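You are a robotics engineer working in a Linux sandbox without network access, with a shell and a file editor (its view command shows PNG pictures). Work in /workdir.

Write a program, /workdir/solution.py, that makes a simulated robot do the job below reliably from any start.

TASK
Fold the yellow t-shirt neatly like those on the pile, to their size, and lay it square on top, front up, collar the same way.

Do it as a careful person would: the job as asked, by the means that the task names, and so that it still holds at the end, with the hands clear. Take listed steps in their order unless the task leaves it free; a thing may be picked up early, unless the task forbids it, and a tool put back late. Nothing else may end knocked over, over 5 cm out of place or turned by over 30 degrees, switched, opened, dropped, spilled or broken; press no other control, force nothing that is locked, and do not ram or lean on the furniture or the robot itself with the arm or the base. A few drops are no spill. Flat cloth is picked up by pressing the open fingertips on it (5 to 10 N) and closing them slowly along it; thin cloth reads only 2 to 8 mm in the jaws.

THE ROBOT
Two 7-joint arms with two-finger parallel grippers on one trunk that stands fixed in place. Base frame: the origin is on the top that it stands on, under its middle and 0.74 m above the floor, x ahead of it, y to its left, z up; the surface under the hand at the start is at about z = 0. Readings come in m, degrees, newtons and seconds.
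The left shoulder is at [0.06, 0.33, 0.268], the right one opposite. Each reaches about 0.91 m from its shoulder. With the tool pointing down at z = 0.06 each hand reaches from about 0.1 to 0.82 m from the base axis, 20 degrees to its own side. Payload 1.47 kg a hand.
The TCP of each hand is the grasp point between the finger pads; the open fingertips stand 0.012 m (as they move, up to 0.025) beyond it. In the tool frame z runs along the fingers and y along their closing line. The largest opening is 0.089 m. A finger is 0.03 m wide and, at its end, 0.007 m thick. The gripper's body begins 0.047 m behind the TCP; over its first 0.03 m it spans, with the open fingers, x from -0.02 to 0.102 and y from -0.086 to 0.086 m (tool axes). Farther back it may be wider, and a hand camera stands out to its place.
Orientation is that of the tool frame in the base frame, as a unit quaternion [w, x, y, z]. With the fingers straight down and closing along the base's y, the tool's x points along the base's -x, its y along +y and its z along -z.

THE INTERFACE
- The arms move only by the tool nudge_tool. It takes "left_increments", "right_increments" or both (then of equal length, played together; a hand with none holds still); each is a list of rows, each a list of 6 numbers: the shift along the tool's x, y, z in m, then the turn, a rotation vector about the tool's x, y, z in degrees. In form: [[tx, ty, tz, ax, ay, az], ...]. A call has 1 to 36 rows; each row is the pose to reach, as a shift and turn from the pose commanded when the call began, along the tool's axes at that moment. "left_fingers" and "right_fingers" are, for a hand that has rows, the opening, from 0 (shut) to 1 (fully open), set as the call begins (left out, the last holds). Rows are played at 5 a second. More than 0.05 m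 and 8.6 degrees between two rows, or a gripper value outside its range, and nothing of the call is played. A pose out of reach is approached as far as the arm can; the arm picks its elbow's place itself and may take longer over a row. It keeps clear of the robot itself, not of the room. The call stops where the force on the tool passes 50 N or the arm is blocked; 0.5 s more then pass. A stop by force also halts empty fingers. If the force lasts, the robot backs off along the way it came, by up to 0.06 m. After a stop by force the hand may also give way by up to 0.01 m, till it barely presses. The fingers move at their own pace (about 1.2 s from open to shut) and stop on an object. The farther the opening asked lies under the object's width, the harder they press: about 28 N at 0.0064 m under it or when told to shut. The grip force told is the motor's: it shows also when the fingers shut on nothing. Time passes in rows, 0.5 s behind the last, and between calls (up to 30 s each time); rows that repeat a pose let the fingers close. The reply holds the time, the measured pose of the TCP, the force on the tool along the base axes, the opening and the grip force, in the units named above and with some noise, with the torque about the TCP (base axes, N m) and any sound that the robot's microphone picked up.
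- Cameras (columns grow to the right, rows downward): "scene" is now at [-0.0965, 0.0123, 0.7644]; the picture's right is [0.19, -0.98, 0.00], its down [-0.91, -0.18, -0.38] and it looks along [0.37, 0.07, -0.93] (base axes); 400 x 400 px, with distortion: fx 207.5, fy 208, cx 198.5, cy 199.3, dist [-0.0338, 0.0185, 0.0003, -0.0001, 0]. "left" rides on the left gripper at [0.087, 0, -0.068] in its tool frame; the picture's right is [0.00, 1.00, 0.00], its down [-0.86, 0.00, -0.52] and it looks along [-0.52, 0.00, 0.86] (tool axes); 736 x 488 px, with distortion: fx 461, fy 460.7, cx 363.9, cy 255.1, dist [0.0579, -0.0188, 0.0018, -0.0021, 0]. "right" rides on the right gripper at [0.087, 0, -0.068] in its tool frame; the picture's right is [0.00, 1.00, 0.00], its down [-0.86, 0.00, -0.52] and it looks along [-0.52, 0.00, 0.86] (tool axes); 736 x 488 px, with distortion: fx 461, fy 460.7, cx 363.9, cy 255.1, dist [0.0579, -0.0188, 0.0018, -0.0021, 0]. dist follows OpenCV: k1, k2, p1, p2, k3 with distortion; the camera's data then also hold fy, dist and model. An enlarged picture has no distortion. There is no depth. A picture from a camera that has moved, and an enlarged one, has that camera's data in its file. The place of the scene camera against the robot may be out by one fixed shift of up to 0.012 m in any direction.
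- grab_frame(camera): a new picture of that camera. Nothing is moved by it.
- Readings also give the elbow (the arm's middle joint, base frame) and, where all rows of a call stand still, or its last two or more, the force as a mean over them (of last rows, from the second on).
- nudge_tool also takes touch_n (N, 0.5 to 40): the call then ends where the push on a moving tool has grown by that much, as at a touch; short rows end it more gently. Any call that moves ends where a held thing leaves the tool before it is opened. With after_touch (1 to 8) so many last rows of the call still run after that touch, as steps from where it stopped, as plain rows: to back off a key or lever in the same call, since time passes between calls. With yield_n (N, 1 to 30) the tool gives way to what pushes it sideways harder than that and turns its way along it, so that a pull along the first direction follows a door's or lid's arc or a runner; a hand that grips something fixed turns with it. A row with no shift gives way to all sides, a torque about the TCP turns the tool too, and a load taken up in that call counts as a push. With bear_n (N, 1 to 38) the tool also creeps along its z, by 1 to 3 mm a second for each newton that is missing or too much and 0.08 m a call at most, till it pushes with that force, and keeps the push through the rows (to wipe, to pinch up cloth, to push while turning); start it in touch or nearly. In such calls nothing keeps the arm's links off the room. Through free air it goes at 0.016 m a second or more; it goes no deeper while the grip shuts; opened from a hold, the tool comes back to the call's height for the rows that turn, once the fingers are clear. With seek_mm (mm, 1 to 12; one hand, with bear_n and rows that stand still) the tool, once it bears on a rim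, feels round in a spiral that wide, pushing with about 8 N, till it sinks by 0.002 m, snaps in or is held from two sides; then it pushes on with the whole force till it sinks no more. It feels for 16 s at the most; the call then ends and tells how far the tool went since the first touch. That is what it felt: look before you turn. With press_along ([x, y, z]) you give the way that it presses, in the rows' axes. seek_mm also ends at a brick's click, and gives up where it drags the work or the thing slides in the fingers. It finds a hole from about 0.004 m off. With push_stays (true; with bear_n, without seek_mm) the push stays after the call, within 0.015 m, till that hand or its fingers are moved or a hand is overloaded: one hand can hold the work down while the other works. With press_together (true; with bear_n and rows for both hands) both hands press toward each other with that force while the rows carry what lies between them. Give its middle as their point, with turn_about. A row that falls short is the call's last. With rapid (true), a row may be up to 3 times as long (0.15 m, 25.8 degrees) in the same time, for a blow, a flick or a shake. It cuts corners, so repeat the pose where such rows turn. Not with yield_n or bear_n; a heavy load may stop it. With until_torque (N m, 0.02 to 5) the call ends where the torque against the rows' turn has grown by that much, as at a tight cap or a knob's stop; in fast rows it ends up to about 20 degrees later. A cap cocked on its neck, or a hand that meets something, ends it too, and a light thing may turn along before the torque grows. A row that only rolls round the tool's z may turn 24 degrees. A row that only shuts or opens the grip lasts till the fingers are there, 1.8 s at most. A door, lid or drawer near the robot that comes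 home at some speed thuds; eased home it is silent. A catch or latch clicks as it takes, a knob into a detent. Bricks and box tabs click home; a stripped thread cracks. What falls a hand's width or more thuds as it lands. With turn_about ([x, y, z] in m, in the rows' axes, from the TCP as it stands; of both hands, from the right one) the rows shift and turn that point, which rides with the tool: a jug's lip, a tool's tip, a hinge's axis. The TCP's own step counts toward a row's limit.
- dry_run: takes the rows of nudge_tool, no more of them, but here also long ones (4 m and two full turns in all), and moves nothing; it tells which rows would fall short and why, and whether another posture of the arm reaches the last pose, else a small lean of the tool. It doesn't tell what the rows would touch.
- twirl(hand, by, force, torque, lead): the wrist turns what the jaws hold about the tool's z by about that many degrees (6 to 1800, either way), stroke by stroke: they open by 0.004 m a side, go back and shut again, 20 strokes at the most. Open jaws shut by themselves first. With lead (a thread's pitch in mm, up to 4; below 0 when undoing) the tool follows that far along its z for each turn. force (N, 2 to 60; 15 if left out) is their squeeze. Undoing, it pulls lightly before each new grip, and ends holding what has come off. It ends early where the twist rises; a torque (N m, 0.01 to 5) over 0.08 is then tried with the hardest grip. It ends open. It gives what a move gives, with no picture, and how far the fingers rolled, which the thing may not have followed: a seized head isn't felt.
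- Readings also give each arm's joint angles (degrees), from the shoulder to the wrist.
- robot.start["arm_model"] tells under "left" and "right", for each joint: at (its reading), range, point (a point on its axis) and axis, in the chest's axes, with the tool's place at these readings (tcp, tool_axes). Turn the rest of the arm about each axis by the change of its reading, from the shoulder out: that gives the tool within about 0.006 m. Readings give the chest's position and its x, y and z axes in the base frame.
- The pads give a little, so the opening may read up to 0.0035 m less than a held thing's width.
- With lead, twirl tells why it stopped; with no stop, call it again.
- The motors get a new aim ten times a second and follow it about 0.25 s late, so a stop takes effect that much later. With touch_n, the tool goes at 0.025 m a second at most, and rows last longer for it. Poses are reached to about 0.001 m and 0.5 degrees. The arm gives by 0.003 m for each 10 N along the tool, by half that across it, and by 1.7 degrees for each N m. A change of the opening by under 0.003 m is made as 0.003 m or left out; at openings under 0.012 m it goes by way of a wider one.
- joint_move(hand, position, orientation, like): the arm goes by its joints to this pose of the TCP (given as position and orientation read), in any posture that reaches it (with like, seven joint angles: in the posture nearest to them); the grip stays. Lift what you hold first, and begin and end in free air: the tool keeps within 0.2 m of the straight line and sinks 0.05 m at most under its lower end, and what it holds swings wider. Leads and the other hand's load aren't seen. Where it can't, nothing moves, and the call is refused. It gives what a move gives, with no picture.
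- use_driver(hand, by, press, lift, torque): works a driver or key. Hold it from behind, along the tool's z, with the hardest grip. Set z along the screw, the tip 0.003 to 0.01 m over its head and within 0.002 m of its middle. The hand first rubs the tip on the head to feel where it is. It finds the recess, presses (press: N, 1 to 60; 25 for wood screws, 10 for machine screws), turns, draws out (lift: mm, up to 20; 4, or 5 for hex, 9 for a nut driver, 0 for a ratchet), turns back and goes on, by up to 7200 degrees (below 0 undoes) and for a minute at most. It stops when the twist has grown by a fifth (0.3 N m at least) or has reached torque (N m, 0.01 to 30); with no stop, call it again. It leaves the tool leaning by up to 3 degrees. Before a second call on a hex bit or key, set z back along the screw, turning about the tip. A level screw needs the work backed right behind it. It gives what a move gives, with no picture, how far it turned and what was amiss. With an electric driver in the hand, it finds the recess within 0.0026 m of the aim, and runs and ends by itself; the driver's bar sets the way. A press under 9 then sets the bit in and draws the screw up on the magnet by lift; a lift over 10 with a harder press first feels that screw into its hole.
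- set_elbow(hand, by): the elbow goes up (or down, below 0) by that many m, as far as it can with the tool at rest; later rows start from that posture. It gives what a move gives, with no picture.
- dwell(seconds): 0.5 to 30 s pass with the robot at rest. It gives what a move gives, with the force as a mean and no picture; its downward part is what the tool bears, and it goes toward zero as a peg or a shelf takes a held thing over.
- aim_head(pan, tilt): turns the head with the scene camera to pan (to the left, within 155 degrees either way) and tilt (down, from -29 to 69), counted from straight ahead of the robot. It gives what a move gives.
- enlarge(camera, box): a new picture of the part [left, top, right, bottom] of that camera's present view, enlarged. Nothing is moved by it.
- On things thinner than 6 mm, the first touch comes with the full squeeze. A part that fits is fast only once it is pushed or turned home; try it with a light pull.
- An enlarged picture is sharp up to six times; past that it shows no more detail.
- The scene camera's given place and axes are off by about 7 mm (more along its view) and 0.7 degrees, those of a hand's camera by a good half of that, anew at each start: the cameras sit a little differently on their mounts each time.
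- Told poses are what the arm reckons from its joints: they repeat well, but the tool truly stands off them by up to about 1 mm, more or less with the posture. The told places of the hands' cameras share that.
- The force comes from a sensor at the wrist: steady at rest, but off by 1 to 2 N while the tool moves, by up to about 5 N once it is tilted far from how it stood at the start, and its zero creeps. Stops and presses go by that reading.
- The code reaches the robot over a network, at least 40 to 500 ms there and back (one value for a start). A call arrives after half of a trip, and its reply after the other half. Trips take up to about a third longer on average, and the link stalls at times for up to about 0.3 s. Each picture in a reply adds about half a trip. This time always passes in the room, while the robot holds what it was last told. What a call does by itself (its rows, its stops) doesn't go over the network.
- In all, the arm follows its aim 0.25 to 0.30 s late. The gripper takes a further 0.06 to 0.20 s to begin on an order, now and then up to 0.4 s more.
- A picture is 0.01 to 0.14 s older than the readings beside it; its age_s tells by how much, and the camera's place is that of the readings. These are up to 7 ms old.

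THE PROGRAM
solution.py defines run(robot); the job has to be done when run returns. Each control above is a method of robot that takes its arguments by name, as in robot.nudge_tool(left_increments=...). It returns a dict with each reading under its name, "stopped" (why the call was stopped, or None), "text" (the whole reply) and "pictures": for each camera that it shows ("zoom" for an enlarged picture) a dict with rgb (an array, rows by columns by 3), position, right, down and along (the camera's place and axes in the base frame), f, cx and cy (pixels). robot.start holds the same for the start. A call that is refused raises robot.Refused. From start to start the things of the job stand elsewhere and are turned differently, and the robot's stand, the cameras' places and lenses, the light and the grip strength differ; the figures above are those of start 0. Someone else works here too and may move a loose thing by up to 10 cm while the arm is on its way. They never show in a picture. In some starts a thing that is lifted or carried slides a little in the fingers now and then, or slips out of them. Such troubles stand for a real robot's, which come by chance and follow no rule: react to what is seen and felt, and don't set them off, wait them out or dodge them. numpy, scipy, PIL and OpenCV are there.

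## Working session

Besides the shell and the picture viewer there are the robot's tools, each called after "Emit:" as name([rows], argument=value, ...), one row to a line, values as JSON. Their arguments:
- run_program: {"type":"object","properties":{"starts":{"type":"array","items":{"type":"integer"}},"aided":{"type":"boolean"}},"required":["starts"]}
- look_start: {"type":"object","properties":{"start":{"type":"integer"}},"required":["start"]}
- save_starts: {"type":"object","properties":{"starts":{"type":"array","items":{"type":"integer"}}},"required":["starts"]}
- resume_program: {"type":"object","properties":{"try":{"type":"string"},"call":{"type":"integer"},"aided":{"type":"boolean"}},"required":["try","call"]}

Start 0 reads:
time_s: 0.0
left_position: [0.3792, 0.5218, 0.356]
left_orientation: [-0.001, 0.0, 1.0, 0.0]
left_force: [0.0, 0.0, 0.0]
left_wrist_torque: [0.0, 0.0, 0.0]
left_width: 0.0887
left_grip_force: 0.2
left_joint angles: [-64.8, -23.1, 26.6, 115.8, 10.1, 85.3, 139.0]
left_elbow: [0.0509, 0.255, 0.5561]
right_position: [0.3878, 0.0549, 0.3214]
right_orientation: [0.0, 0.0, 1.0, 0.0]
right_force: [0.0, 0.0, 0.0]
right_wrist_torque: [0.0, 0.0, 0.0]
right_width: 0.0887
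right_grip_force: 0.1
right_joint angles: [45.6, 5.2, 4.3, 95.5, -0.4, 79.3, -130.1]
right_elbow: [0.112, -0.2711, 0.5549]
chest position: [-0.0, 0.0, 0.2681]
chest axes: [[1.0, 0.0004, 0.0], [-0.0004, 1.0, 0.0], [0.0, 0.0, 1.0]]
head pan, tilt: [11.0, 67.9]
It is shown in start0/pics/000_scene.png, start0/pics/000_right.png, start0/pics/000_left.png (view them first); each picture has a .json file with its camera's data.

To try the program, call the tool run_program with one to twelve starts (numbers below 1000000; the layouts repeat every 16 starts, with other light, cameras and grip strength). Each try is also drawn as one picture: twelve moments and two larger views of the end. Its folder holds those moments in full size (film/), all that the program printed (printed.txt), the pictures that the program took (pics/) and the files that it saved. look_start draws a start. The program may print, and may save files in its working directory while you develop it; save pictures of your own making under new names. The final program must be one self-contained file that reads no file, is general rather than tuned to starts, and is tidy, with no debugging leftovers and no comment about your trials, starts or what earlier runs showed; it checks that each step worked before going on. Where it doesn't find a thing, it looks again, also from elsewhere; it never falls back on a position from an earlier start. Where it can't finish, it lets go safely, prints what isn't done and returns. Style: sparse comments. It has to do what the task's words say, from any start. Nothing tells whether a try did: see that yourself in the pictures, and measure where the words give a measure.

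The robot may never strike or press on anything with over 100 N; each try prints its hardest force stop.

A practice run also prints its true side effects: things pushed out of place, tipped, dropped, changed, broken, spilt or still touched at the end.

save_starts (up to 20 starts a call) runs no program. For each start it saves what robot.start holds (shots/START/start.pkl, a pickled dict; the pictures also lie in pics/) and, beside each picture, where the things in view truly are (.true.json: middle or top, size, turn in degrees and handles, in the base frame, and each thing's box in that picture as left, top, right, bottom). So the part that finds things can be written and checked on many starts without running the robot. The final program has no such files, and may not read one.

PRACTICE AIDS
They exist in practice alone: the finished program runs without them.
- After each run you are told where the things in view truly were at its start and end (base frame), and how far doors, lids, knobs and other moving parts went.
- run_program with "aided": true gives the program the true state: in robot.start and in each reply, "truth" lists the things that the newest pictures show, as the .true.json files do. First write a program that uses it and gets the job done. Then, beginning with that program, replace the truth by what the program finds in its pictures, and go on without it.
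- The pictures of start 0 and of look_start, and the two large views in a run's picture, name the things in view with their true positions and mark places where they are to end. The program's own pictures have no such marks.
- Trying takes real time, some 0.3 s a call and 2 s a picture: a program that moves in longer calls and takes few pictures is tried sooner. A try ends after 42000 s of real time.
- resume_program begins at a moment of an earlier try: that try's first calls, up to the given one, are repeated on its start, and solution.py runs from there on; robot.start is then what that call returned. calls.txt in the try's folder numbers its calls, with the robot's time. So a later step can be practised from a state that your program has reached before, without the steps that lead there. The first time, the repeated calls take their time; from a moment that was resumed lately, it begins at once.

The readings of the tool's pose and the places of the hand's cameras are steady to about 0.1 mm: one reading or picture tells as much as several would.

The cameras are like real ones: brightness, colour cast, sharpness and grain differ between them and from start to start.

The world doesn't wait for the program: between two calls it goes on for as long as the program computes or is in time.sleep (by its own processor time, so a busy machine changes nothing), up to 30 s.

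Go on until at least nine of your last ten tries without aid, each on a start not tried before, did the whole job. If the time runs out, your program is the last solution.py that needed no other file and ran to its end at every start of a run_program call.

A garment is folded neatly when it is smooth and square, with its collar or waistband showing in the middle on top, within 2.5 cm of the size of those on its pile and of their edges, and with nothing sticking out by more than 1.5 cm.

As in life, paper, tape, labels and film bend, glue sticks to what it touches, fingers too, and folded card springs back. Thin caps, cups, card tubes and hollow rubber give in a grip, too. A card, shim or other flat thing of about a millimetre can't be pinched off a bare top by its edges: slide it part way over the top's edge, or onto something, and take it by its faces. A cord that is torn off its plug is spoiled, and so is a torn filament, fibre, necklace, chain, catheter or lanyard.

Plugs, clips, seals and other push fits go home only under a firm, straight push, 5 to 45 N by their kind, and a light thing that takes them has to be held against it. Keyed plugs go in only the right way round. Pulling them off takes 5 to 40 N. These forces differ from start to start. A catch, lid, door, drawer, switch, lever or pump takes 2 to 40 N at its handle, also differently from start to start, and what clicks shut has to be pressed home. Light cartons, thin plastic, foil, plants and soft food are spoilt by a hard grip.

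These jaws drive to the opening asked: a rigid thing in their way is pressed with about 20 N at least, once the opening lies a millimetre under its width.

```bash
cd /workdir; ls -laR . | head -50; cat start0/pics/*.json; nproc; free -g; python3 -V; python3 -c "import cv2, scipy, numpy; print(cv2.__version__, scipy.__version__, numpy.__version__)"; pip list 2>/dev/null
```

```text
.:
total 16
drwxr-xr-x  4 agent agent 4096 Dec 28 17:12 .
drwxr-xr-x 22 root  root  4096 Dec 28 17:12 ..
drwxr-xr-x  2 agent agent 4096 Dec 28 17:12 pics
drwxr-xr-x  3 agent agent 4096 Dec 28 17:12 start0

./pics:
total 8
drwxr-xr-x 2 agent agent 4096 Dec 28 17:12 .
drwxr-xr-x 4 agent agent 4096 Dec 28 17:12 ..

./start0:
total 12
drwxr-xr-x 3 agent agent 4096 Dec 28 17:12 .
drwxr-xr-x 4 agent agent 4096 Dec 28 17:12 ..
drwxr-xr-x 2 agent agent 4096 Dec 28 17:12 pics

./start0/pics:
total 1020
drwxr-xr-x 2 agent agent   4096 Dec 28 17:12 .
drwxr-xr-x 3 agent agent   4096 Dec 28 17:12 ..
-rw-r--r-- 1 agent agent    269 Jan  1  1970 000_left.json
-rw-r--r-- 1 agent agent 384470 Jan  1  1970 000_left.png
-rw-r--r-- 1 agent agent    273 Jan  1  1970 000_right.json
-rw-r--r-- 1 agent agent 396058 Jan  1  1970 000_right.png
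-rw-r--r-- 1 agent agent    278 Jan  1  1970 000_scene.json
-rw-r--r-- 1 agent agent 237849 Jan  1  1970 000_scene.png
{"position": [0.2926, 0.5215, 0.4247], "right": [0.0012, 1.0, 0.0008], "down": [0.857, -0.0015, 0.5154], "along": [0.5154, 0.0, -0.857], "f": 461.0, "cx": 363.9, "cy": 255.1, "fy": 460.7, "dist": [0.0579, -0.0188, 0.0018, -0.0021, 0], "model": "radial", "age_s": 0.022}{"position": [0.3007, 0.0554, 0.389], "right": [0.0004, 1.0, 0.0016], "down": [0.8559, -0.0011, 0.5171], "along": [0.5171, 0.0011, -0.8559], "f": 461.0, "cx": 363.9, "cy": 255.1, "fy": 460.7, "dist": [0.0579, -0.0188, 0.0018, -0.0021, 0], "model": "radial", "age_s": 0.044}{"position": [-0.0965, 0.0123, 0.7644], "right": [0.1917, -0.9814, 0.0], "down": [-0.9092, -0.1776, -0.3767], "along": [0.3697, 0.0722, -0.9263], "f": 207.5, "cx": 198.5, "cy": 199.3, "fy": 208.0, "dist": [-0.0338, 0.0185, 0.0003, -0.0001, 0], "model": "radial", "age_s": 0.044}2
               total        used        free      shared  buff/cache   available
Mem:               3           0           3           0           0           3
Swap:              0           0           0
Python 3.13.15
4.12.0 1.16.1 2.3.5
```

View /workdir/start0/pics/000_scene.png

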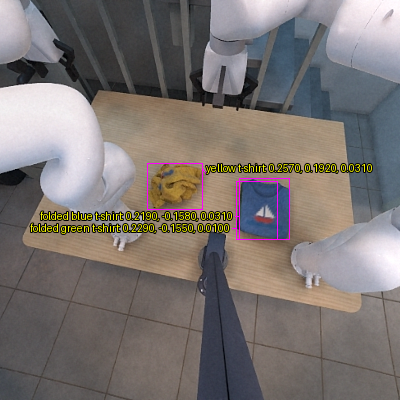

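View /workdir/start0/pics/000_right.png

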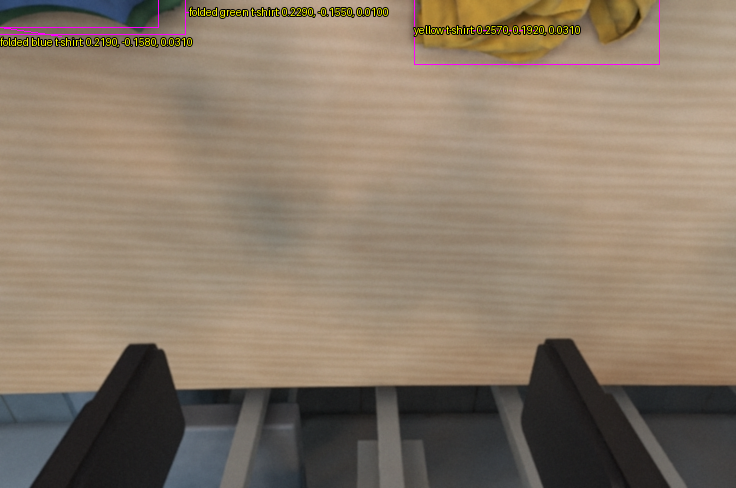

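View /workdir/start0/pics/000_left.png

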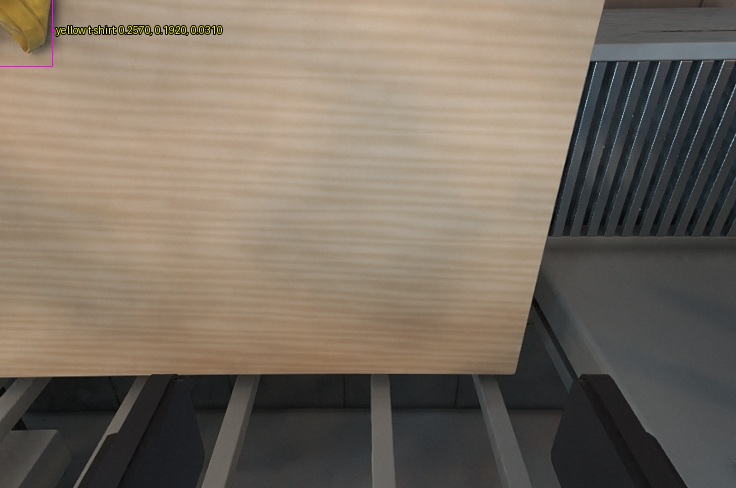

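Emit:
save_starts(starts=[0,1,2,3,4,5,6,7,8,9,10,11,12,13,14,15])

```text
shots/0: start.pkl, pics/000_scene.true.json, pics/000_right.true.json, pics/000_left.true.json
shots/1: start.pkl, pics/000_scene.true.json, pics/000_right.true.json, pics/000_left.true.json
shots/2: start.pkl, pics/000_scene.true.json, pics/000_right.true.json, pics/000_left.true.json
shots/3: start.pkl, pics/000_scene.true.json, pics/000_right.true.json, pics/000_left.true.json
shots/4: start.pkl, pics/000_scene.true.json, pics/000_right.true.json, pics/000_left.true.json
shots/5: start.pkl, pics/000_scene.true.json, pics/000_right.true.json, pics/000_left.true.json
shots/6: start.pkl, pics/000_scene.true.json, pics/000_right.true.json, pics/000_left.true.json
shots/7: start.pkl, pics/000_scene.true.json, pics/000_right.true.json, pics/000_left.true.json
shots/8: start.pkl, pics/000_scene.true.json, pics/000_right.true.json, pics/000_left.true.json
shots/9: start.pkl, pics/000_scene.true.json, pics/000_right.true.json, pics/000_left.true.json
shots/10: start.pkl, pics/000_scene.true.json, pics/000_right.true.json, pics/000_left.true.json
shots/11: start.pkl, pics/000_scene.true.json, pics/000_right.true.json, pics/000_left.true.json
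shots/12: start.pkl, pics/000_scene.true.json, pics/000_right.true.json, pics/000_left.true.json
shots/13: start.pkl, pics/000_scene.true.json, pics/000_right.true.json, pics/000_left.true.json
shots/14: start.pkl, pics/000_scene.true.json, pics/000_right.true.json, pics/000_left.true.json
shots/15: start.pkl, pics/000_scene.true.json, pics/000_right.true.json, pics/000_left.true.json
```

Emit:
look_start(start=1)

```text
time_s: 0.0
left_position: [0.4605, 0.2048, 0.3077]
left_orientation: [0.0, 0.0, 1.0, 0.0]
left_force: [0.0, 0.0, 0.0]
left_wrist_torque: [0.0, 0.0, 0.0]
left_width: 0.0887
left_grip_force: 0.1
left_joint angles: [70.6, -17.7, -46.3, 115.8, -13.1, 77.0, -151.3]
left_elbow: [0.0778, 0.3938, 0.558]
right_position: [0.3623, -0.1488, 0.3616]
right_orientation: [-0.001, 0.001, 1.0, -0.001]
right_force: [0.0, 0.0, 0.0]
right_wrist_torque: [0.0, 0.0, 0.0]
right_width: 0.0887
right_grip_force: 0.0
right_joint angles: [57.5, -25.8, -20.1, 118.0, -8.7, 86.5, -140.1]
right_elbow: [0.0299, -0.4099, 0.553]
chest position: [0.0002, -0.0, 0.268]
chest axes: [[1.0, -0.0002, 0.0], [0.0002, 1.0, 0.0], [0.0, 0.0, 1.0]]
head pan, tilt: [-1.8, 62.1]
pictures: runs/002_start1/pics/000_scene.png, runs/002_start1/pics/000_right.png, runs/002_start1/pics/000_left.png
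```

```bash
cd /workdir; ls shots/0 shots/0/pics; for i in 0 1 2 3 4 5 6 7 8 9 10 11 12 13 14 15; do echo $i; cat shots/$i/pics/000_scene.true.json; echo; done; python3 -c "
import pickle
d=pickle.load(open('shots/0/start.pkl','rb'))
for k,v in d.items():
    if k=='pictures':
        for c,p in v.items(): print(c,{a:(b.shape if a=='rgb' else b) for a,b in p.items()})
    else: print(k,v)
"
python3 -c "
import cv2,numpy as np
ims=[cv2.imread(f'shots/{i}/pics/000_scene.png') for i in range(16)]
print([i.shape for i in ims])
ims=[cv2.resize(i,(400,400)) for i in ims]
cv2.imwrite('/tmp/m.png',np.vstack([np.hstack(ims[r*4:r*4+4]) for r in range(4)]))
"
```

```text
shots/0:
pics
start.pkl

shots/0/pics:
000_left.json
000_left.png
000_left.true.json
000_right.json
000_right.png
000_right.true.json
000_scene.json
000_scene.png
000_scene.true.json
0
{"time_s": 0.0, "things": [{"name": "yellow t-shirt", "centre": [0.257, 0.192, 0.031], "corners": [[0.173, 0.156, 0.074], [0.344, 0.1, 0.002], [0.341, 0.255, 0.001], [0.148, 0.252, 0.019]], "top_z": 0.101, "own_corners": [[0.227, 0.175, 0.008], [0.254, 0.173, 0.001], [0.329, 0.116, 0.001], [0.214, 0.286, 0.002]], "lies_open": 0.21, "neck": [0.297, 0.216, 0.002], "box": [147, 163, 202, 209]}, {"name": "folded blue t-shirt", "centre": [0.219, -0.158, 0.031], "size": [0.189, 0.229, 0.021], "yaw": -90.0, "tilt": 0, "foot_top_z": [0.021, 0.042], "box": [239, 178, 289, 239]}, {"name": "folded green t-shirt", "centre": [0.229, -0.155, 0.01], "size": [0.189, 0.229, 0.021], "yaw": -92.0, "tilt": 0, "foot_top_z": [-0.002, 0.022], "box": [236, 181, 277, 239]}]}
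1
{"time_s": 0.0, "things": [{"name": "yellow t-shirt", "centre": [0.288, 0.033, 0.031], "corners": [[0.405, -0.008, 0.019], [0.364, 0.082, 0.074], [0.186, 0.109, 0.002], [0.215, -0.043, 0.001]], "top_z": 0.1, "own_corners": [[0.314, 0.054, 0.008], [0.288, 0.052, 0.001], [0.205, 0.096, 0.001], [0.346, -0.053, 0.002]], "lies_open": 0.21, "neck": [0.252, 0.003, 0.002], "box": [169, 183, 211, 228]}, {"name": "folded blue t-shirt", "centre": [0.286, 0.284, 0.031], "size": [0.189, 0.229, 0.021], "yaw": 76.0, "tilt": 0, "foot_top_z": [0.021, 0.042], "box": [108, 183, 159, 231]}, {"name": "folded green t-shirt", "centre": [0.276, 0.284, 0.01], "size": [0.189, 0.229, 0.021], "yaw": 73.0, "tilt": 0, "foot_top_z": [-0.002, 0.022], "box": [110, 192, 161, 234]}]}
2
{"time_s": 0.0, "things": [{"name": "yellow t-shirt", "centre": [0.373, 0.003, 0.031], "corners": [[0.462, -0.012, 0.074], [0.349, 0.127, 0.002], [0.268, -0.006, 0.001], [0.432, -0.107, 0.019]], "top_z": 0.101, "own_corners": [[0.407, 0.001, 0.008], [0.386, 0.017, 0.001], [0.353, 0.105, 0.001], [0.358, -0.1, 0.002]], "lies_open": 0.21, "neck": [0.326, 0.004, 0.002], "box": [184, 193, 226, 231]}, {"name": "folded blue t-shirt", "centre": [0.302, 0.289, 0.031], "size": [0.189, 0.229, 0.021], "yaw": 74.0, "tilt": 0, "foot_top_z": [0.021, 0.042], "box": [127, 198, 174, 240]}, {"name": "folded green t-shirt", "centre": [0.293, 0.288, 0.01], "size": [0.189, 0.229, 0.021], "yaw": 71.0, "tilt": 0, "foot_top_z": [-0.002, 0.022], "box": [129, 209, 175, 243]}]}
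3
{"time_s": 0.0, "things": [{"name": "yellow t-shirt", "centre": [0.288, -0.124, 0.031], "corners": [[0.379, -0.119, 0.074], [0.237, -0.008, 0.002], [0.188, -0.156, 0.001], [0.371, -0.218, 0.019]], "top_z": 0.101, "own_corners": [[0.322, -0.119, 0.008], [0.298, -0.108, 0.001], [0.247, -0.029, 0.001], [0.297, -0.228, 0.002]], "lies_open": 0.22, "neck": [0.242, -0.133, 0.002], "box": [189, 177, 231, 217]}, {"name": "folded blue t-shirt", "centre": [0.342, 0.227, 0.031], "size": [0.189, 0.229, 0.021], "yaw": 113.0, "tilt": 0, "foot_top_z": [0.021, 0.042], "box": [118, 175, 163, 219]}, {"name": "folded green t-shirt", "centre": [0.334, 0.22, 0.01], "size": [0.189, 0.229, 0.021], "yaw": 111.0, "tilt": 0, "foot_top_z": [-0.002, 0.022], "box": [130, 177, 165, 221]}]}
4
{"time_s": 0.0, "things": [{"name": "yellow t-shirt", "centre": [0.245, -0.019, 0.031], "corners": [[0.33, 0.014, 0.074], [0.161, 0.076, 0.002], [0.159, -0.079, 0.001], [0.352, -0.082, 0.019]], "top_z": 0.101, "own_corners": [[0.275, -0.003, 0.008], [0.249, 0.0, 0.001], [0.176, 0.059, 0.001], [0.285, -0.114, 0.002]], "lies_open": 0.21, "neck": [0.204, -0.041, 0.002], "box": [156, 177, 199, 226]}, {"name": "folded blue t-shirt", "centre": [0.313, 0.312, 0.031], "size": [0.189, 0.229, 0.021], "yaw": 93.0, "tilt": 0, "foot_top_z": [0.021, 0.042], "box": [77, 180, 122, 233]}, {"name": "folded green t-shirt", "centre": [0.302, 0.307, 0.01], "size": [0.189, 0.229, 0.021], "yaw": 90.0, "tilt": 0, "foot_top_z": [-0.002, 0.022], "box": [83, 183, 125, 235]}]}
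5
{"time_s": 0.0, "things": [{"name": "yellow t-shirt", "centre": [0.357, 0.056, 0.031], "corners": [[0.448, 0.068, 0.074], [0.299, 0.169, 0.002], [0.264, 0.007, 0.005], [0.446, -0.031, 0.019]], "top_z": 0.1, "own_corners": [[0.39, 0.064, 0.008], [0.366, 0.074, 0.001], [0.31, 0.149, 0.001], [0.373, -0.046, 0.002]], "lies_open": 0.21, "neck": [0.312, 0.045, 0.002], "box": [171, 178, 219, 222]}, {"name": "folded blue t-shirt", "centre": [0.325, 0.365, 0.031], "size": [0.189, 0.229, 0.021], "yaw": 119.0, "tilt": 0, "foot_top_z": [0.021, 0.042], "box": [109, 179, 154, 225]}, {"name": "folded green t-shirt", "centre": [0.319, 0.36, 0.01], "size": [0.189, 0.229, 0.021], "yaw": 117.0, "tilt": 0, "foot_top_z": [-0.002, 0.022], "box": [118, 183, 156, 228]}]}
6
{"time_s": 0.0, "things": [{"name": "yellow t-shirt", "centre": [0.294, -0.147, 0.031], "corners": [[0.255, -0.229, 0.074], [0.42, -0.158, 0.002], [0.315, -0.044, 0.001], [0.172, -0.174, 0.019]], "top_z": 0.101, "own_corners": [[0.282, -0.179, 0.008], [0.304, -0.163, 0.001], [0.397, -0.156, 0.001], [0.199, -0.104, 0.002]], "lies_open": 0.21, "neck": [0.308, -0.102, 0.002], "box": [175, 179, 223, 228]}, {"name": "folded blue t-shirt", "centre": [0.412, -0.389, 0.031], "size": [0.189, 0.229, 0.021], "yaw": -59.0, "tilt": 0, "foot_top_z": [0.021, 0.042], "box": [215, 145, 270, 189]}, {"name": "folded green t-shirt", "centre": [0.419, -0.382, 0.01], "size": [0.189, 0.229, 0.021], "yaw": -62.0, "tilt": 0, "foot_top_z": [-0.002, 0.022], "box": [213, 162, 248, 192]}]}
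7
{"time_s": 0.0, "things": [{"name": "yellow t-shirt", "centre": [0.196, -0.092, 0.031], "corners": [[0.136, -0.16, 0.074], [0.315, -0.137, 0.002], [0.232, 0.007, 0.005], [0.071, -0.085, 0.019]], "top_z": 0.101, "own_corners": [[0.176, -0.12, 0.008], [0.201, -0.11, 0.001], [0.293, -0.129, 0.001], [0.116, -0.026, 0.002]], "lies_open": 0.21, "neck": [0.222, -0.053, 0.002], "box": [184, 185, 234, 245]}, {"name": "folded blue t-shirt", "centre": [0.377, -0.327, 0.031], "size": [0.189, 0.229, 0.021], "yaw": -27.0, "tilt": 0, "foot_top_z": [0.021, 0.042], "box": [231, 142, 288, 186]}, {"name": "folded green t-shirt", "centre": [0.376, -0.313, 0.01], "size": [0.189, 0.229, 0.021], "yaw": -29.0, "tilt": 0, "foot_top_z": [-0.002, 0.022], "box": [228, 151, 275, 191]}]}
8
{"time_s": 0.0, "things": [{"name": "yellow t-shirt", "centre": [0.304, -0.205, 0.031], "corners": [[0.395, -0.198, 0.074], [0.25, -0.091, 0.002], [0.205, -0.24, 0.001], [0.39, -0.296, 0.019]], "top_z": 0.1, "own_corners": [[0.338, -0.199, 0.008], [0.313, -0.188, 0.001], [0.26, -0.111, 0.001], [0.316, -0.308, 0.002]], "lies_open": 0.21, "neck": [0.259, -0.216, 0.002], "box": [167, 171, 212, 218]}, {"name": "folded blue t-shirt", "centre": [0.335, 0.12, 0.031], "size": [0.189, 0.229, 0.021], "yaw": 58.0, "tilt": 0, "foot_top_z": [0.021, 0.042], "box": [83, 197, 138, 250]}, {"name": "folded green t-shirt", "centre": [0.327, 0.118, 0.01], "size": [0.189, 0.229, 0.021], "yaw": 55.0, "tilt": 0, "foot_top_z": [-0.002, 0.022], "box": [86, 203, 141, 254]}]}
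9
{"time_s": 0.0, "things": [{"name": "yellow t-shirt", "centre": [0.211, -0.178, 0.031], "corners": [[0.299, -0.153, 0.074], [0.136, -0.075, 0.002], [0.127, -0.241, 0.005], [0.312, -0.251, 0.019]], "top_z": 0.101, "own_corners": [[0.242, -0.165, 0.008], [0.217, -0.159, 0.001], [0.15, -0.094, 0.001], [0.242, -0.276, 0.002]], "lies_open": 0.22, "neck": [0.168, -0.196, 0.002], "box": [157, 163, 198, 214]}, {"name": "folded blue t-shirt", "centre": [0.233, 0.129, 0.031], "size": [0.189, 0.229, 0.021], "yaw": 78.0, "tilt": 0, "foot_top_z": [0.021, 0.042], "box": [86, 196, 141, 257]}, {"name": "folded green t-shirt", "centre": [0.223, 0.131, 0.01], "size": [0.189, 0.229, 0.021], "yaw": 76.0, "tilt": 0, "foot_top_z": [-0.002, 0.022], "box": [102, 198, 143, 257]}]}
10
{"time_s": 0.0, "things": [{"name": "yellow t-shirt", "centre": [0.281, 0.013, 0.031], "corners": [[0.371, 0.031, 0.074], [0.215, 0.122, 0.002], [0.186, -0.031, 0.001], [0.376, -0.068, 0.019]], "top_z": 0.1, "own_corners": [[0.314, 0.023, 0.008], [0.288, 0.031, 0.001], [0.227, 0.102, 0.001], [0.304, -0.088, 0.002]], "lies_open": 0.21, "neck": [0.237, -0.001, 0.002], "box": [148, 173, 201, 227]}, {"name": "folded blue t-shirt", "centre": [0.293, 0.267, 0.031], "size": [0.189, 0.229, 0.021], "yaw": 109.0, "tilt": 0, "foot_top_z": [0.021, 0.042], "box": [76, 178, 137, 241]}, {"name": "folded green t-shirt", "centre": [0.284, 0.257, 0.01], "size": [0.189, 0.229, 0.021], "yaw": 106.0, "tilt": 0, "foot_top_z": [-0.002, 0.022], "box": [93, 181, 140, 243]}]}
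11
{"time_s": 0.0, "things": [{"name": "yellow t-shirt", "centre": [0.306, -0.014, 0.031], "corners": [[0.397, -0.017, 0.074], [0.264, 0.105, 0.002], [0.203, -0.037, 0.001], [0.38, -0.114, 0.019]], "top_z": 0.1, "own_corners": [[0.339, -0.012, 0.008], [0.316, 0.002, 0.001], [0.272, 0.084, 0.001], [0.306, -0.118, 0.002]], "lies_open": 0.22, "neck": [0.259, -0.019, 0.002], "box": [174, 160, 231, 212]}, {"name": "folded blue t-shirt", "centre": [0.301, 0.326, 0.031], "size": [0.189, 0.229, 0.021], "yaw": 92.0, "tilt": 0, "foot_top_z": [0.021, 0.042], "box": [94, 163, 142, 212]}, {"name": "folded green t-shirt", "centre": [0.291, 0.321, 0.01], "size": [0.189, 0.229, 0.021], "yaw": 90.0, "tilt": 0, "foot_top_z": [-0.002, 0.022], "box": [98, 168, 145, 214]}]}
12
{"time_s": 0.0, "things": [{"name": "yellow t-shirt", "centre": [0.267, -0.053, 0.031], "corners": [[0.355, -0.028, 0.074], [0.193, 0.05, 0.002], [0.182, -0.115, 0.005], [0.368, -0.127, 0.019]], "top_z": 0.101, "own_corners": [[0.299, -0.04, 0.008], [0.273, -0.034, 0.001], [0.206, 0.032, 0.001], [0.297, -0.152, 0.002]], "lies_open": 0.21, "neck": [0.224, -0.071, 0.002], "box": [175, 200, 213, 241]}, {"name": "folded blue t-shirt", "centre": [0.281, 0.277, 0.031], "size": [0.189, 0.229, 0.021], "yaw": 92.0, "tilt": 0, "foot_top_z": [0.021, 0.042], "box": [107, 204, 147, 249]}, {"name": "folded green t-shirt", "centre": [0.271, 0.272, 0.01], "size": [0.189, 0.229, 0.021], "yaw": 90.0, "tilt": 0, "foot_top_z": [-0.002, 0.022], "box": [109, 208, 149, 251]}]}
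13
{"time_s": 0.0, "things": [{"name": "yellow t-shirt", "centre": [0.208, 0.156, 0.031], "corners": [[0.094, 0.207, 0.019], [0.128, 0.113, 0.074], [0.303, 0.071, 0.002], [0.278, 0.235, 0.005]], "top_z": 0.101, "own_corners": [[0.18, 0.137, 0.008], [0.207, 0.137, 0.001], [0.286, 0.086, 0.001], [0.158, 0.246, 0.002]], "lies_open": 0.22, "neck": [0.247, 0.183, 0.002], "box": [189, 217, 234, 250]}, {"name": "folded blue t-shirt", "centre": [0.261, -0.158, 0.031], "size": [0.189, 0.229, 0.021], "yaw": -90.0, "tilt": 0, "foot_top_z": [0.021, 0.042], "box": [251, 234, 299, 292]}, {"name": "folded green t-shirt", "centre": [0.271, -0.154, 0.01], "size": [0.189, 0.229, 0.021], "yaw": -92.0, "tilt": 0, "foot_top_z": [-0.002, 0.022], "box": [248, 234, 280, 289]}]}
14
{"time_s": 0.0, "things": [{"name": "yellow t-shirt", "centre": [0.288, -0.153, 0.031], "corners": [[0.377, -0.135, 0.074], [0.221, -0.046, 0.002], [0.193, -0.199, 0.001], [0.384, -0.234, 0.019]], "top_z": 0.101, "own_corners": [[0.32, -0.143, 0.008], [0.295, -0.136, 0.001], [0.233, -0.065, 0.001], [0.312, -0.254, 0.002]], "lies_open": 0.21, "neck": [0.244, -0.169, 0.002], "box": [180, 163, 221, 206]}, {"name": "folded blue t-shirt", "centre": [0.273, 0.079, 0.031], "size": [0.189, 0.229, 0.021], "yaw": 113.0, "tilt": 0, "foot_top_z": [0.021, 0.042], "box": [124, 173, 179, 226]}, {"name": "folded green t-shirt", "centre": [0.266, 0.071, 0.01], "size": [0.189, 0.229, 0.021], "yaw": 110.0, "tilt": 0, "foot_top_z": [-0.002, 0.022], "box": [145, 175, 181, 228]}]}
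15
{"time_s": 0.0, "things": [{"name": "yellow t-shirt", "centre": [0.291, 0.259, 0.031], "corners": [[0.201, 0.244, 0.074], [0.355, 0.15, 0.002], [0.381, 0.313, 0.005], [0.198, 0.343, 0.019]], "top_z": 0.1, "own_corners": [[0.258, 0.25, 0.008], [0.283, 0.242, 0.001], [0.343, 0.17, 0.001], [0.27, 0.361, 0.002]], "lies_open": 0.22, "neck": [0.336, 0.274, 0.002], "box": [169, 209, 219, 248]}, {"name": "folded blue t-shirt", "centre": [0.264, -0.048, 0.031], "size": [0.189, 0.229, 0.021], "yaw": -74.0, "tilt": 0, "foot_top_z": [0.021, 0.042], "box": [235, 237, 284, 300]}, {"name": "folded green t-shirt", "centre": [0.274, -0.036, 0.01], "size": [0.189, 0.229, 0.021], "yaw": -77.0, "tilt": 0, "foot_top_z": [-0.002, 0.022], "box": [231, 240, 271, 300]}]}
stopped None
text time_s: 0.0
left_position: [0.3792, 0.5218, 0.356]
left_orientation: [-0.001, 0.0, 1.0, 0.0]
left_force: [0.0, 0.0, 0.0]
left_wrist_torque: [0.0, 0.0, 0.0]
left_width: 0.0887
left_grip_force: 0.2
left_joint angles: [-64.8, -23.1, 26.6, 115.8, 10.1, 85.3, 139.0]
left_elbow: [0.0509, 0.255, 0.5561]
right_position: [0.3878, 0.0549, 0.3214]
right_orientation: [0.0, 0.0, 1.0, 0.0]
right_force: [0.0, 0.0, 0.0]
right_wrist_torque: [0.0, 0.0, 0.0]
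right_width: 0.0887
right_grip_force: 0.1
right_joint angles: [45.6, 5.2, 4.3, 95.5, -0.4, 79.3, -130.1]
right_elbow: [0.112, -0.2711, 0.5549]
chest position: [-0.0, 0.0, 0.2681]
chest axes: [[1.0, 0.0004, 0.0], [-0.0004, 1.0, 0.0], [0.0, 0.0, 1.0]]
head pan, tilt: [11.0, 67.9]
time_s 0.0
left_position [0.3792, 0.5218, 0.356]
left_orientation [-0.001, 0.0, 1.0, 0.0]
left_force [0.0, 0.0, 0.0]
left_wrist_torque [0.0, 0.0, 0.0]
left_width 0.0887
left_grip_force 0.2
left_joint angles [-64.8, -23.1, 26.6, 115.8, 10.1, 85.3, 139.0]
left_elbow [0.0509, 0.255, 0.5561]
right_position [0.3878, 0.0549, 0.3214]
right_orientation [0.0, 0.0, 1.0, 0.0]
right_force [0.0, 0.0, 0.0]
right_wrist_torque [0.0, 0.0, 0.0]
right_width 0.0887
right_grip_force 0.1
right_joint angles [45.6, 5.2, 4.3, 95.5, -0.4, 79.3, -130.1]
right_elbow [0.112, -0.2711, 0.5549]
chest position [-0.0, 0.0, 0.2681]
chest axes [[1.0, 0.0004, 0.0], [-0.0004, 1.0, 0.0], [0.0, 0.0, 1.0]]
head pan, tilt [11.0, 67.9]
scene {'position': array([-0.0965,  0.0123,  0.7644]), 'right': array([ 0.1917, -0.9814,  0.    ]), 'down': array([-0.9092, -0.1776, -0.3767]), 'along': array([ 0.3697,  0.0722, -0.9263]), 'f': 207.5, 'cx': 198.5, 'cy': 199.3, 'fy': 208.0, 'dist': array([-0.0338,  0.0185,  0.0003, -0.0001,  0.    ]), 'model': 'radial', 'age_s': 0.044, 'rgb': (400, 400, 3)}
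right {'position': array([0.3007, 0.0554, 0.389 ]), 'right': array([4.0e-04, 1.0e+00, 1.6e-03]), 'down': array([ 0.8559, -0.0011,  0.5171]), 'along': array([ 0.5171,  0.0011, -0.8559]), 'f': 461.0, 'cx': 363.9, 'cy': 255.1, 'fy': 460.7, 'dist': array([ 0.0579, -0.0188,  0.0018, -0.0021,  0.    ]), 'model': 'radial', 'age_s': 0.044, 'rgb': (488, 736, 3)}
left {'position': array([0.2926, 0.5215, 0.4247]), 'right': array([1.2e-03, 1.0e+00, 8.0e-04]), 'down': array([ 0.857 , -0.0015,  0.5154]), 'along': array([ 0.5154,  0.    , -0.857 ]), 'f': 461.0, 'cx': 363.9, 'cy': 255.1, 'fy': 460.7, 'dist': array([ 0.0579, -0.0188,  0.0018, -0.0021,  0.    ]), 'model': 'radial', 'age_s': 0.022, 'rgb': (488, 736, 3)}
arm_model {'left': {'at': [-64.77, -23.13, 26.62, 115.8, 10.13, 85.28, 139.05], 'range': [[-175.0, 175.0], [-116.0, 118.0], [-175.0, 175.0], [-3.0, 181.0], [-175.0, 175.0], [-95.0, 178.0], [-175.0, 175.0]], 'point': [[0.06, 0.33, 0.0], [0.06, 0.33, 0.0], [0.011, 0.2259, 0.2695], [0.0506, 0.2549, 0.2879], [0.3224, 0.4722, 0.3351], [0.3224, 0.4722, 0.3351], [0.3797, 0.5219, 0.238]], 'axis': [[0.0, 0.0, -1.0], [-0.9046, 0.4262, 0.0], [0.1674, 0.3553, -0.9196], [-0.6331, 0.7538, 0.176], [-0.7533, -0.6523, 0.0842], [-0.6546, 0.756, 0.0007], [0.0019, 0.0007, 1.0]], 'slides': [False, False, False, False, False, False, False], 'tcp': [0.3794, 0.5218, 0.0882], 'tool_axes': [[-1.0, 0.0011, 0.0019], [0.0011, 1.0, -0.0007], [-0.0019, -0.0007, -1.0]]}, 'right': {'at': [45.56, 5.17, 4.25, 95.47, -0.39, 79.35, -130.12], 'range': [[-175.0, 175.0], [-116.0, 118.0], [-175.0, 175.0], [-3.0, 181.0], [-175.0, 175.0], [-95.0, 178.0], [-175.0, 175.0]], 'point': [[0.06, -0.33, 0.0], [0.06, -0.33, 0.0], [0.0785, -0.3112, 0.2918], [0.1122, -0.2712, 0.2871], [0.3388, -0.0033, 0.3002], [0.3388, -0.0033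, 0.3002], [0.3878, 0.0549, 0.2032]], 'axis': [[0.0, 0.0, 1.0], [-0.7139, 0.7002, 0.0], [0.0631, 0.0643, 0.9959], [-0.7637, 0.6455, 0.0067], [0.6336, 0.7514, -0.1843], [-0.7645, 0.6446, 0.0], [0.0003, 0.0005, -1.0]], 'slides': [False, False, False, False, False, False, False], 'tcp': [0.3879, 0.055, 0.0534], 'tool_axes': [[-1.0, 0.0003, -0.0003], [0.0003, 1.0, 0.0005], [0.0003, 0.0005, -1.0]]}}
[(400, 400, 3), (400, 400, 3), (400, 400, 3), (400, 400, 3), (400, 400, 3), (400, 400, 3), (400, 400, 3), (400, 400, 3), (400, 400, 3), (400, 400, 3), (400, 400, 3), (400, 400, 3), (400, 400, 3), (400, 400, 3), (400, 400, 3), (400, 400, 3)]
```

View /tmp/m.png

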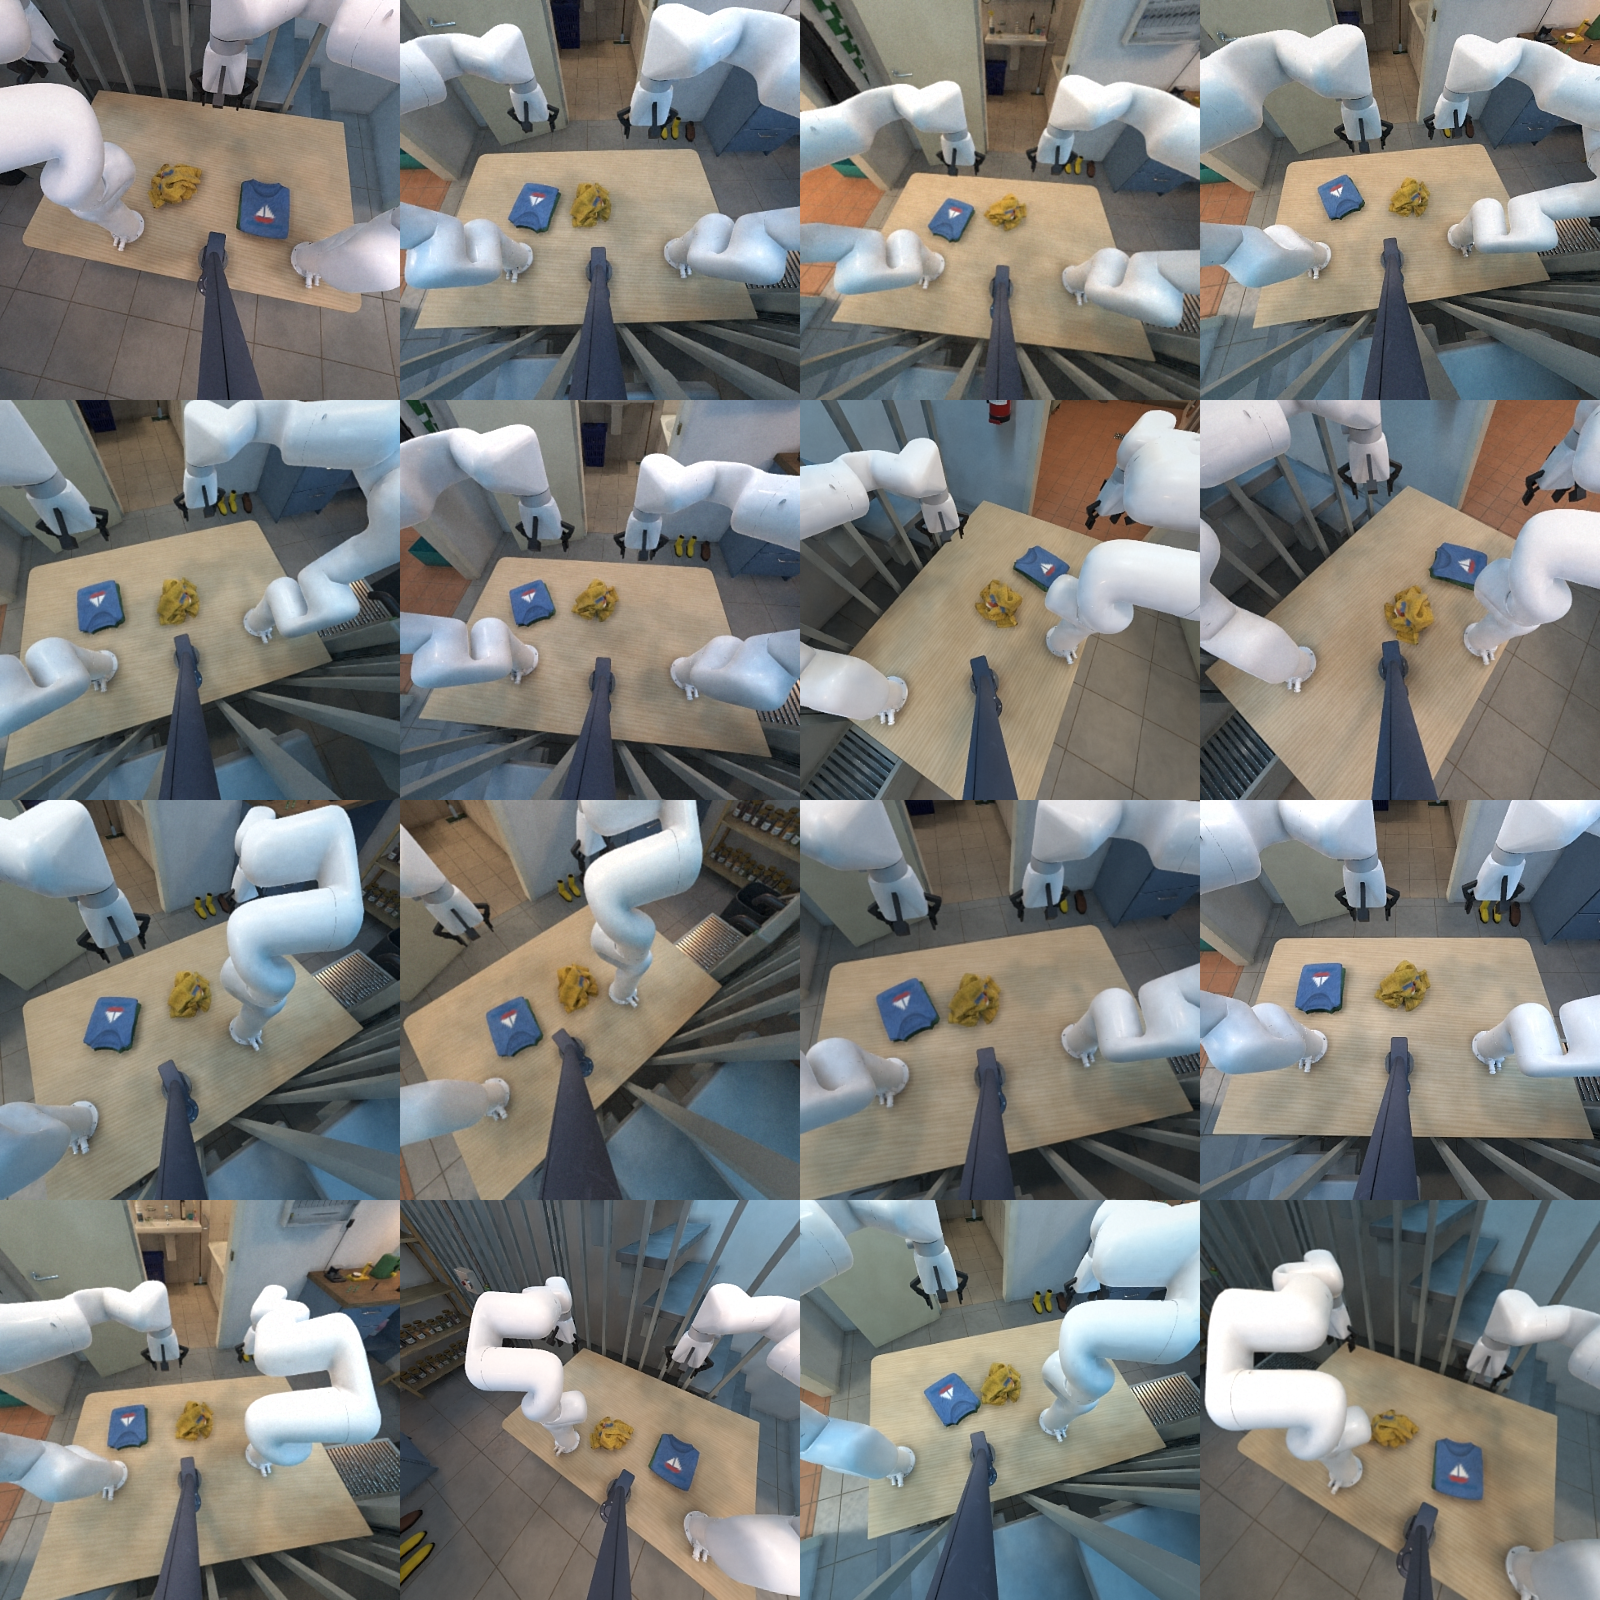

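```bash
mkdir -p /workdir/dev; cd /workdir/dev; cat > util.py <<'E'
import numpy as np, cv2, pickle, json
def project(c, P):
    P=np.asarray(P,float)-np.asarray(c['position'])
    x=P@np.asarray(c['right']); y=P@np.asarray(c['down']); z=P@np.asarray(c['along'])
    ok=z>1e-3
    z=np.where(ok,z,1e-3)
    x=x/z;y=y/z
    r2=x*x+y*y
    if c.get('dist') is not None:
        k1,k2,p1,p2,k3=c['dist']
        ok&=r2<2.5
        s=1+k1*r2+k2*r2*r2+k3*r2**3
        x,y=x*s+2*p1*x*y+p2*(r2+2*x*x), y*s+p1*(r2+2*y*y)+2*p2*x*y
    u=c['f']*x+c['cx']; v=c.get('fy',c['f'])*y+c['cy']
    return np.stack([np.where(ok,u,-1e4),np.where(ok,v,-1e4)],-1)
def top(c,x0=-0.4,x1=0.9,y0=-0.85,y1=0.85,res=0.004,z=0):
    xs=np.arange(x1,x0,-res); ys=np.arange(y1,y0,-res)
    X,Y=np.meshgrid(xs,ys,indexing='ij')
    uv=project(c,np.stack([X,Y,np.full_like(X,z)],-1)).astype(np.float32)
    return cv2.remap(c['rgb'],uv[...,0],uv[...,1],cv2.INTER_LINEAR)
def load(p):
    c=json.load(open(p.replace('.png','.json'))); c['rgb']=cv2.imread(p)[...,::-1].copy(); return c
E
python3 -c "
from util import *
ims=[]
for i in range(16):
    d=pickle.load(open(f'../shots/{i}/start.pkl','rb'))
    c=d['pictures']['scene']
    print(i,c['position'],c['f'],d['head pan, tilt'],d['left_position'],d['right_position'],d['left_joint angles'],d['right_joint angles'],d['arm_model']['left']['point'][0], d['pictures']['left']['f'])
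    t=top(c).copy()
    for x in np.arange(-0.2,0.9,0.2): cv2.line(t,(0,int((0.9-x)/.004)),(999,int((0.9-x)/.004)),(255,0,0) if abs(x)<.01 else (255,255,255),1)
    for y in np.arange(-0.8,0.9,0.2): cv2.line(t,(int((0.85-y)/.004),0),(int((0.85-y)/.004),999),(255,0,0) if abs(y)<.01 else (255,255,255),1)
    ims.append(t[...,::-1])
cv2.imwrite('/tmp/m.png',np.vstack([np.hstack(ims[r*4:r*4+4]) for r in range(4)]))
"
```

```text
0 [-0.0965  0.0123  0.7644] 207.5 [11.0, 67.9] [0.3792, 0.5218, 0.356] [0.3878, 0.0549, 0.3214] [-64.8, -23.1, 26.6, 115.8, 10.1, 85.3, 139.0] [45.6, 5.2, 4.3, 95.5, -0.4, 79.3, -130.1] [0.06, 0.33, 0.0] 461.0
1 [-0.0864 -0.0024  0.7713] 184.4 [-1.8, 62.1] [0.4605, 0.2048, 0.3077] [0.3623, -0.1488, 0.3616] [70.6, -17.7, -46.3, 115.8, -13.1, 77.0, -151.3] [57.5, -25.8, -20.1, 118.0, -8.7, 86.5, -140.1] [0.06, 0.33, 0.0] 461.0
2 [-0.0768  0.0076  0.781 ] 161.1 [5.3, 55.1] [0.3493, 0.178, 0.3465] [0.3686, -0.1319, 0.3643] [62.1, -33.2, -24.6, 124.4, -13.3, 86.5, -138.1] [58.5, -22.8, -20.1, 115.4, -7.7, 86.2, -139.7] [0.06, 0.33, 0.0] 461.0
3 [-0.0883 -0.0103  0.7703] 167.5 [-8.2, 62.9] [0.3185, 0.0356, 0.3711] [0.3888, -0.2518, 0.3246] [42.8, -16.2, 4.9, 110.1, 1.4, 86.1, -132.5] [73.9, -41.9, -42.1, 125.5, -26.7, 88.3, -139.2] [0.06, 0.33, 0.0] 461.0
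4 [-0.0956 -0.0182  0.766 ] 182.5 [-15.8, 66.4] [0.3484, 0.1806, 0.3618] [0.4298, -0.1711, 0.2937] [61.2, -32.9, -23.7, 121.9, -12.7, 88.9, -138.7] [82.3, -24.7, -49.6, 120.7, -19.2, 76.6, -139.9] [0.06, 0.33, 0.0] 461.0
5 [-0.0818  0.0075  0.7758] 181.3 [5.5, 58.7] [0.3414, 0.1913, 0.3677] [0.3803, -0.093, 0.3121] [62.7, -35.7, -24.6, 122.2, -14.1, 90.9, -137.9] [48.5, -15.9, -10.4, 119.2, -3.0, 76.5, -140.9] [0.06, 0.33, 0.0] 461.0
6 [-0.0879 -0.0218  0.7728] 201.3 [-16.8, 61.0] [0.4626, -0.0061, 0.2709] [0.3374, -0.5243, 0.311] [27.9, 9.4, 13.0, 98.6, -2.2, 72.2, -138.6] [-51.1, -28.4, 12.7, 129.4, 6.0, 78.3, 138.7] [0.06, 0.33, 0.0] 461.0
7 [-0.0913 -0.0089  0.7678] 212.5 [-7.4, 65.0] [0.4629, -0.0037, 0.3424] [0.3889, -0.5091, 0.3265] [29.8, 9.3, 11.0, 87.0, -1.8, 83.8, -139.1] [-62.3, -23.4, 27.4, 120.8, 10.7, 80.4, 141.3] [0.06, 0.33, 0.0] 461.0
8 [-0.0935 -0.0371  0.7735] 200.7 [-29.2, 60.4] [0.3182, -0.0389, 0.3705] [0.408, -0.4942, 0.2719] [48.7, -4.9, 6.0, 98.9, 0.5, 86.0, -125.4] [-68.7, -23.1, 37.4, 127.4, 14.5, 71.9, 141.8] [0.06, 0.33, 0.0] 461.0
9 [-0.1113 -0.0404  0.7634] 179.6 [-39.7, 68.8] [0.4627, 0.008, 0.277] [0.437, -0.4737, 0.3206] [27.8, 7.5, 11.6, 100.0, -1.6, 72.7, -140.2] [-71.2, -21.0, 42.2, 116.7, 14.2, 79.5, 146.4] [0.06, 0.33, 0.0] 461.0
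10 [-0.0912 -0.0135  0.7684] 214.6 [-11.1, 64.4] [0.3712, 0.1246, 0.3331] [0.405, -0.2243, 0.2822] [61.0, -22.6, -22.4, 120.0, -8.5, 81.1, -138.4] [77.4, -37.0, -47.2, 128.9, -26.6, 79.3, -138.1] [0.06, 0.33, 0.0] 461.0
11 [-9.200e-02  3.000e-04  7.667e-01] 202.5 [0.2, 65.8] [0.3824, 0.0834, 0.321] [0.4239, -0.2605, 0.3084] [47.7, -14.4, -9.0, 116.5, -2.3, 77.8, -140.6] [88.9, -47.6, -53.9, 121.9, -36.6, 90.7, -134.3] [0.06, 0.33, 0.0] 461.0
12 [-0.0812 -0.0109  0.7768] 160.7 [-7.9, 58.0] [0.39, 0.0356, 0.304] [0.4217, -0.3273, 0.2657] [31.8, -7.3, 9.3, 112.3, 1.2, 74.9, -139.3] [-58.8, -36.0, 47.7, 131.2, 26.6, 76.4, 156.1] [0.06, 0.33, 0.0] 461.0
13 [-0.0903  0.0459  0.7808] 156.4 [33.4, 55.2] [0.3724, 0.5222, 0.299] [0.4627, 0.0114, 0.342] [-45.8, -22.4, 11.9, 126.8, 4.7, 75.1, 144.3] [35.6, 10.1, 5.4, 86.0, -1.1, 83.9, -138.9] [0.06, 0.33, 0.0] 461.0
14 [-0.0944 -0.0178  0.7667] 181.5 [-15.2, 65.8] [0.4626, -0.0035, 0.3545] [0.4139, -0.4891, 0.3066] [25.5, 9.7, 16.0, 84.8, -2.7, 85.8, -138.6] [-67.2, -22.7, 36.0, 121.6, 13.4, 77.4, 143.6] [0.06, 0.33, 0.0] 461.0
15 [-0.0819  0.04    0.7859] 202.8 [27.1, 51.8] [0.3653, 0.4964, 0.33] [0.4624, 0.0097, 0.2914] [-51.4, -27.1, 17.7, 124.5, 8.1, 81.5, 143.3] [29.3, 9.6, 12.0, 95.0, -2.0, 75.6, -138.5] [0.06, 0.33, 0.0] 461.0
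```

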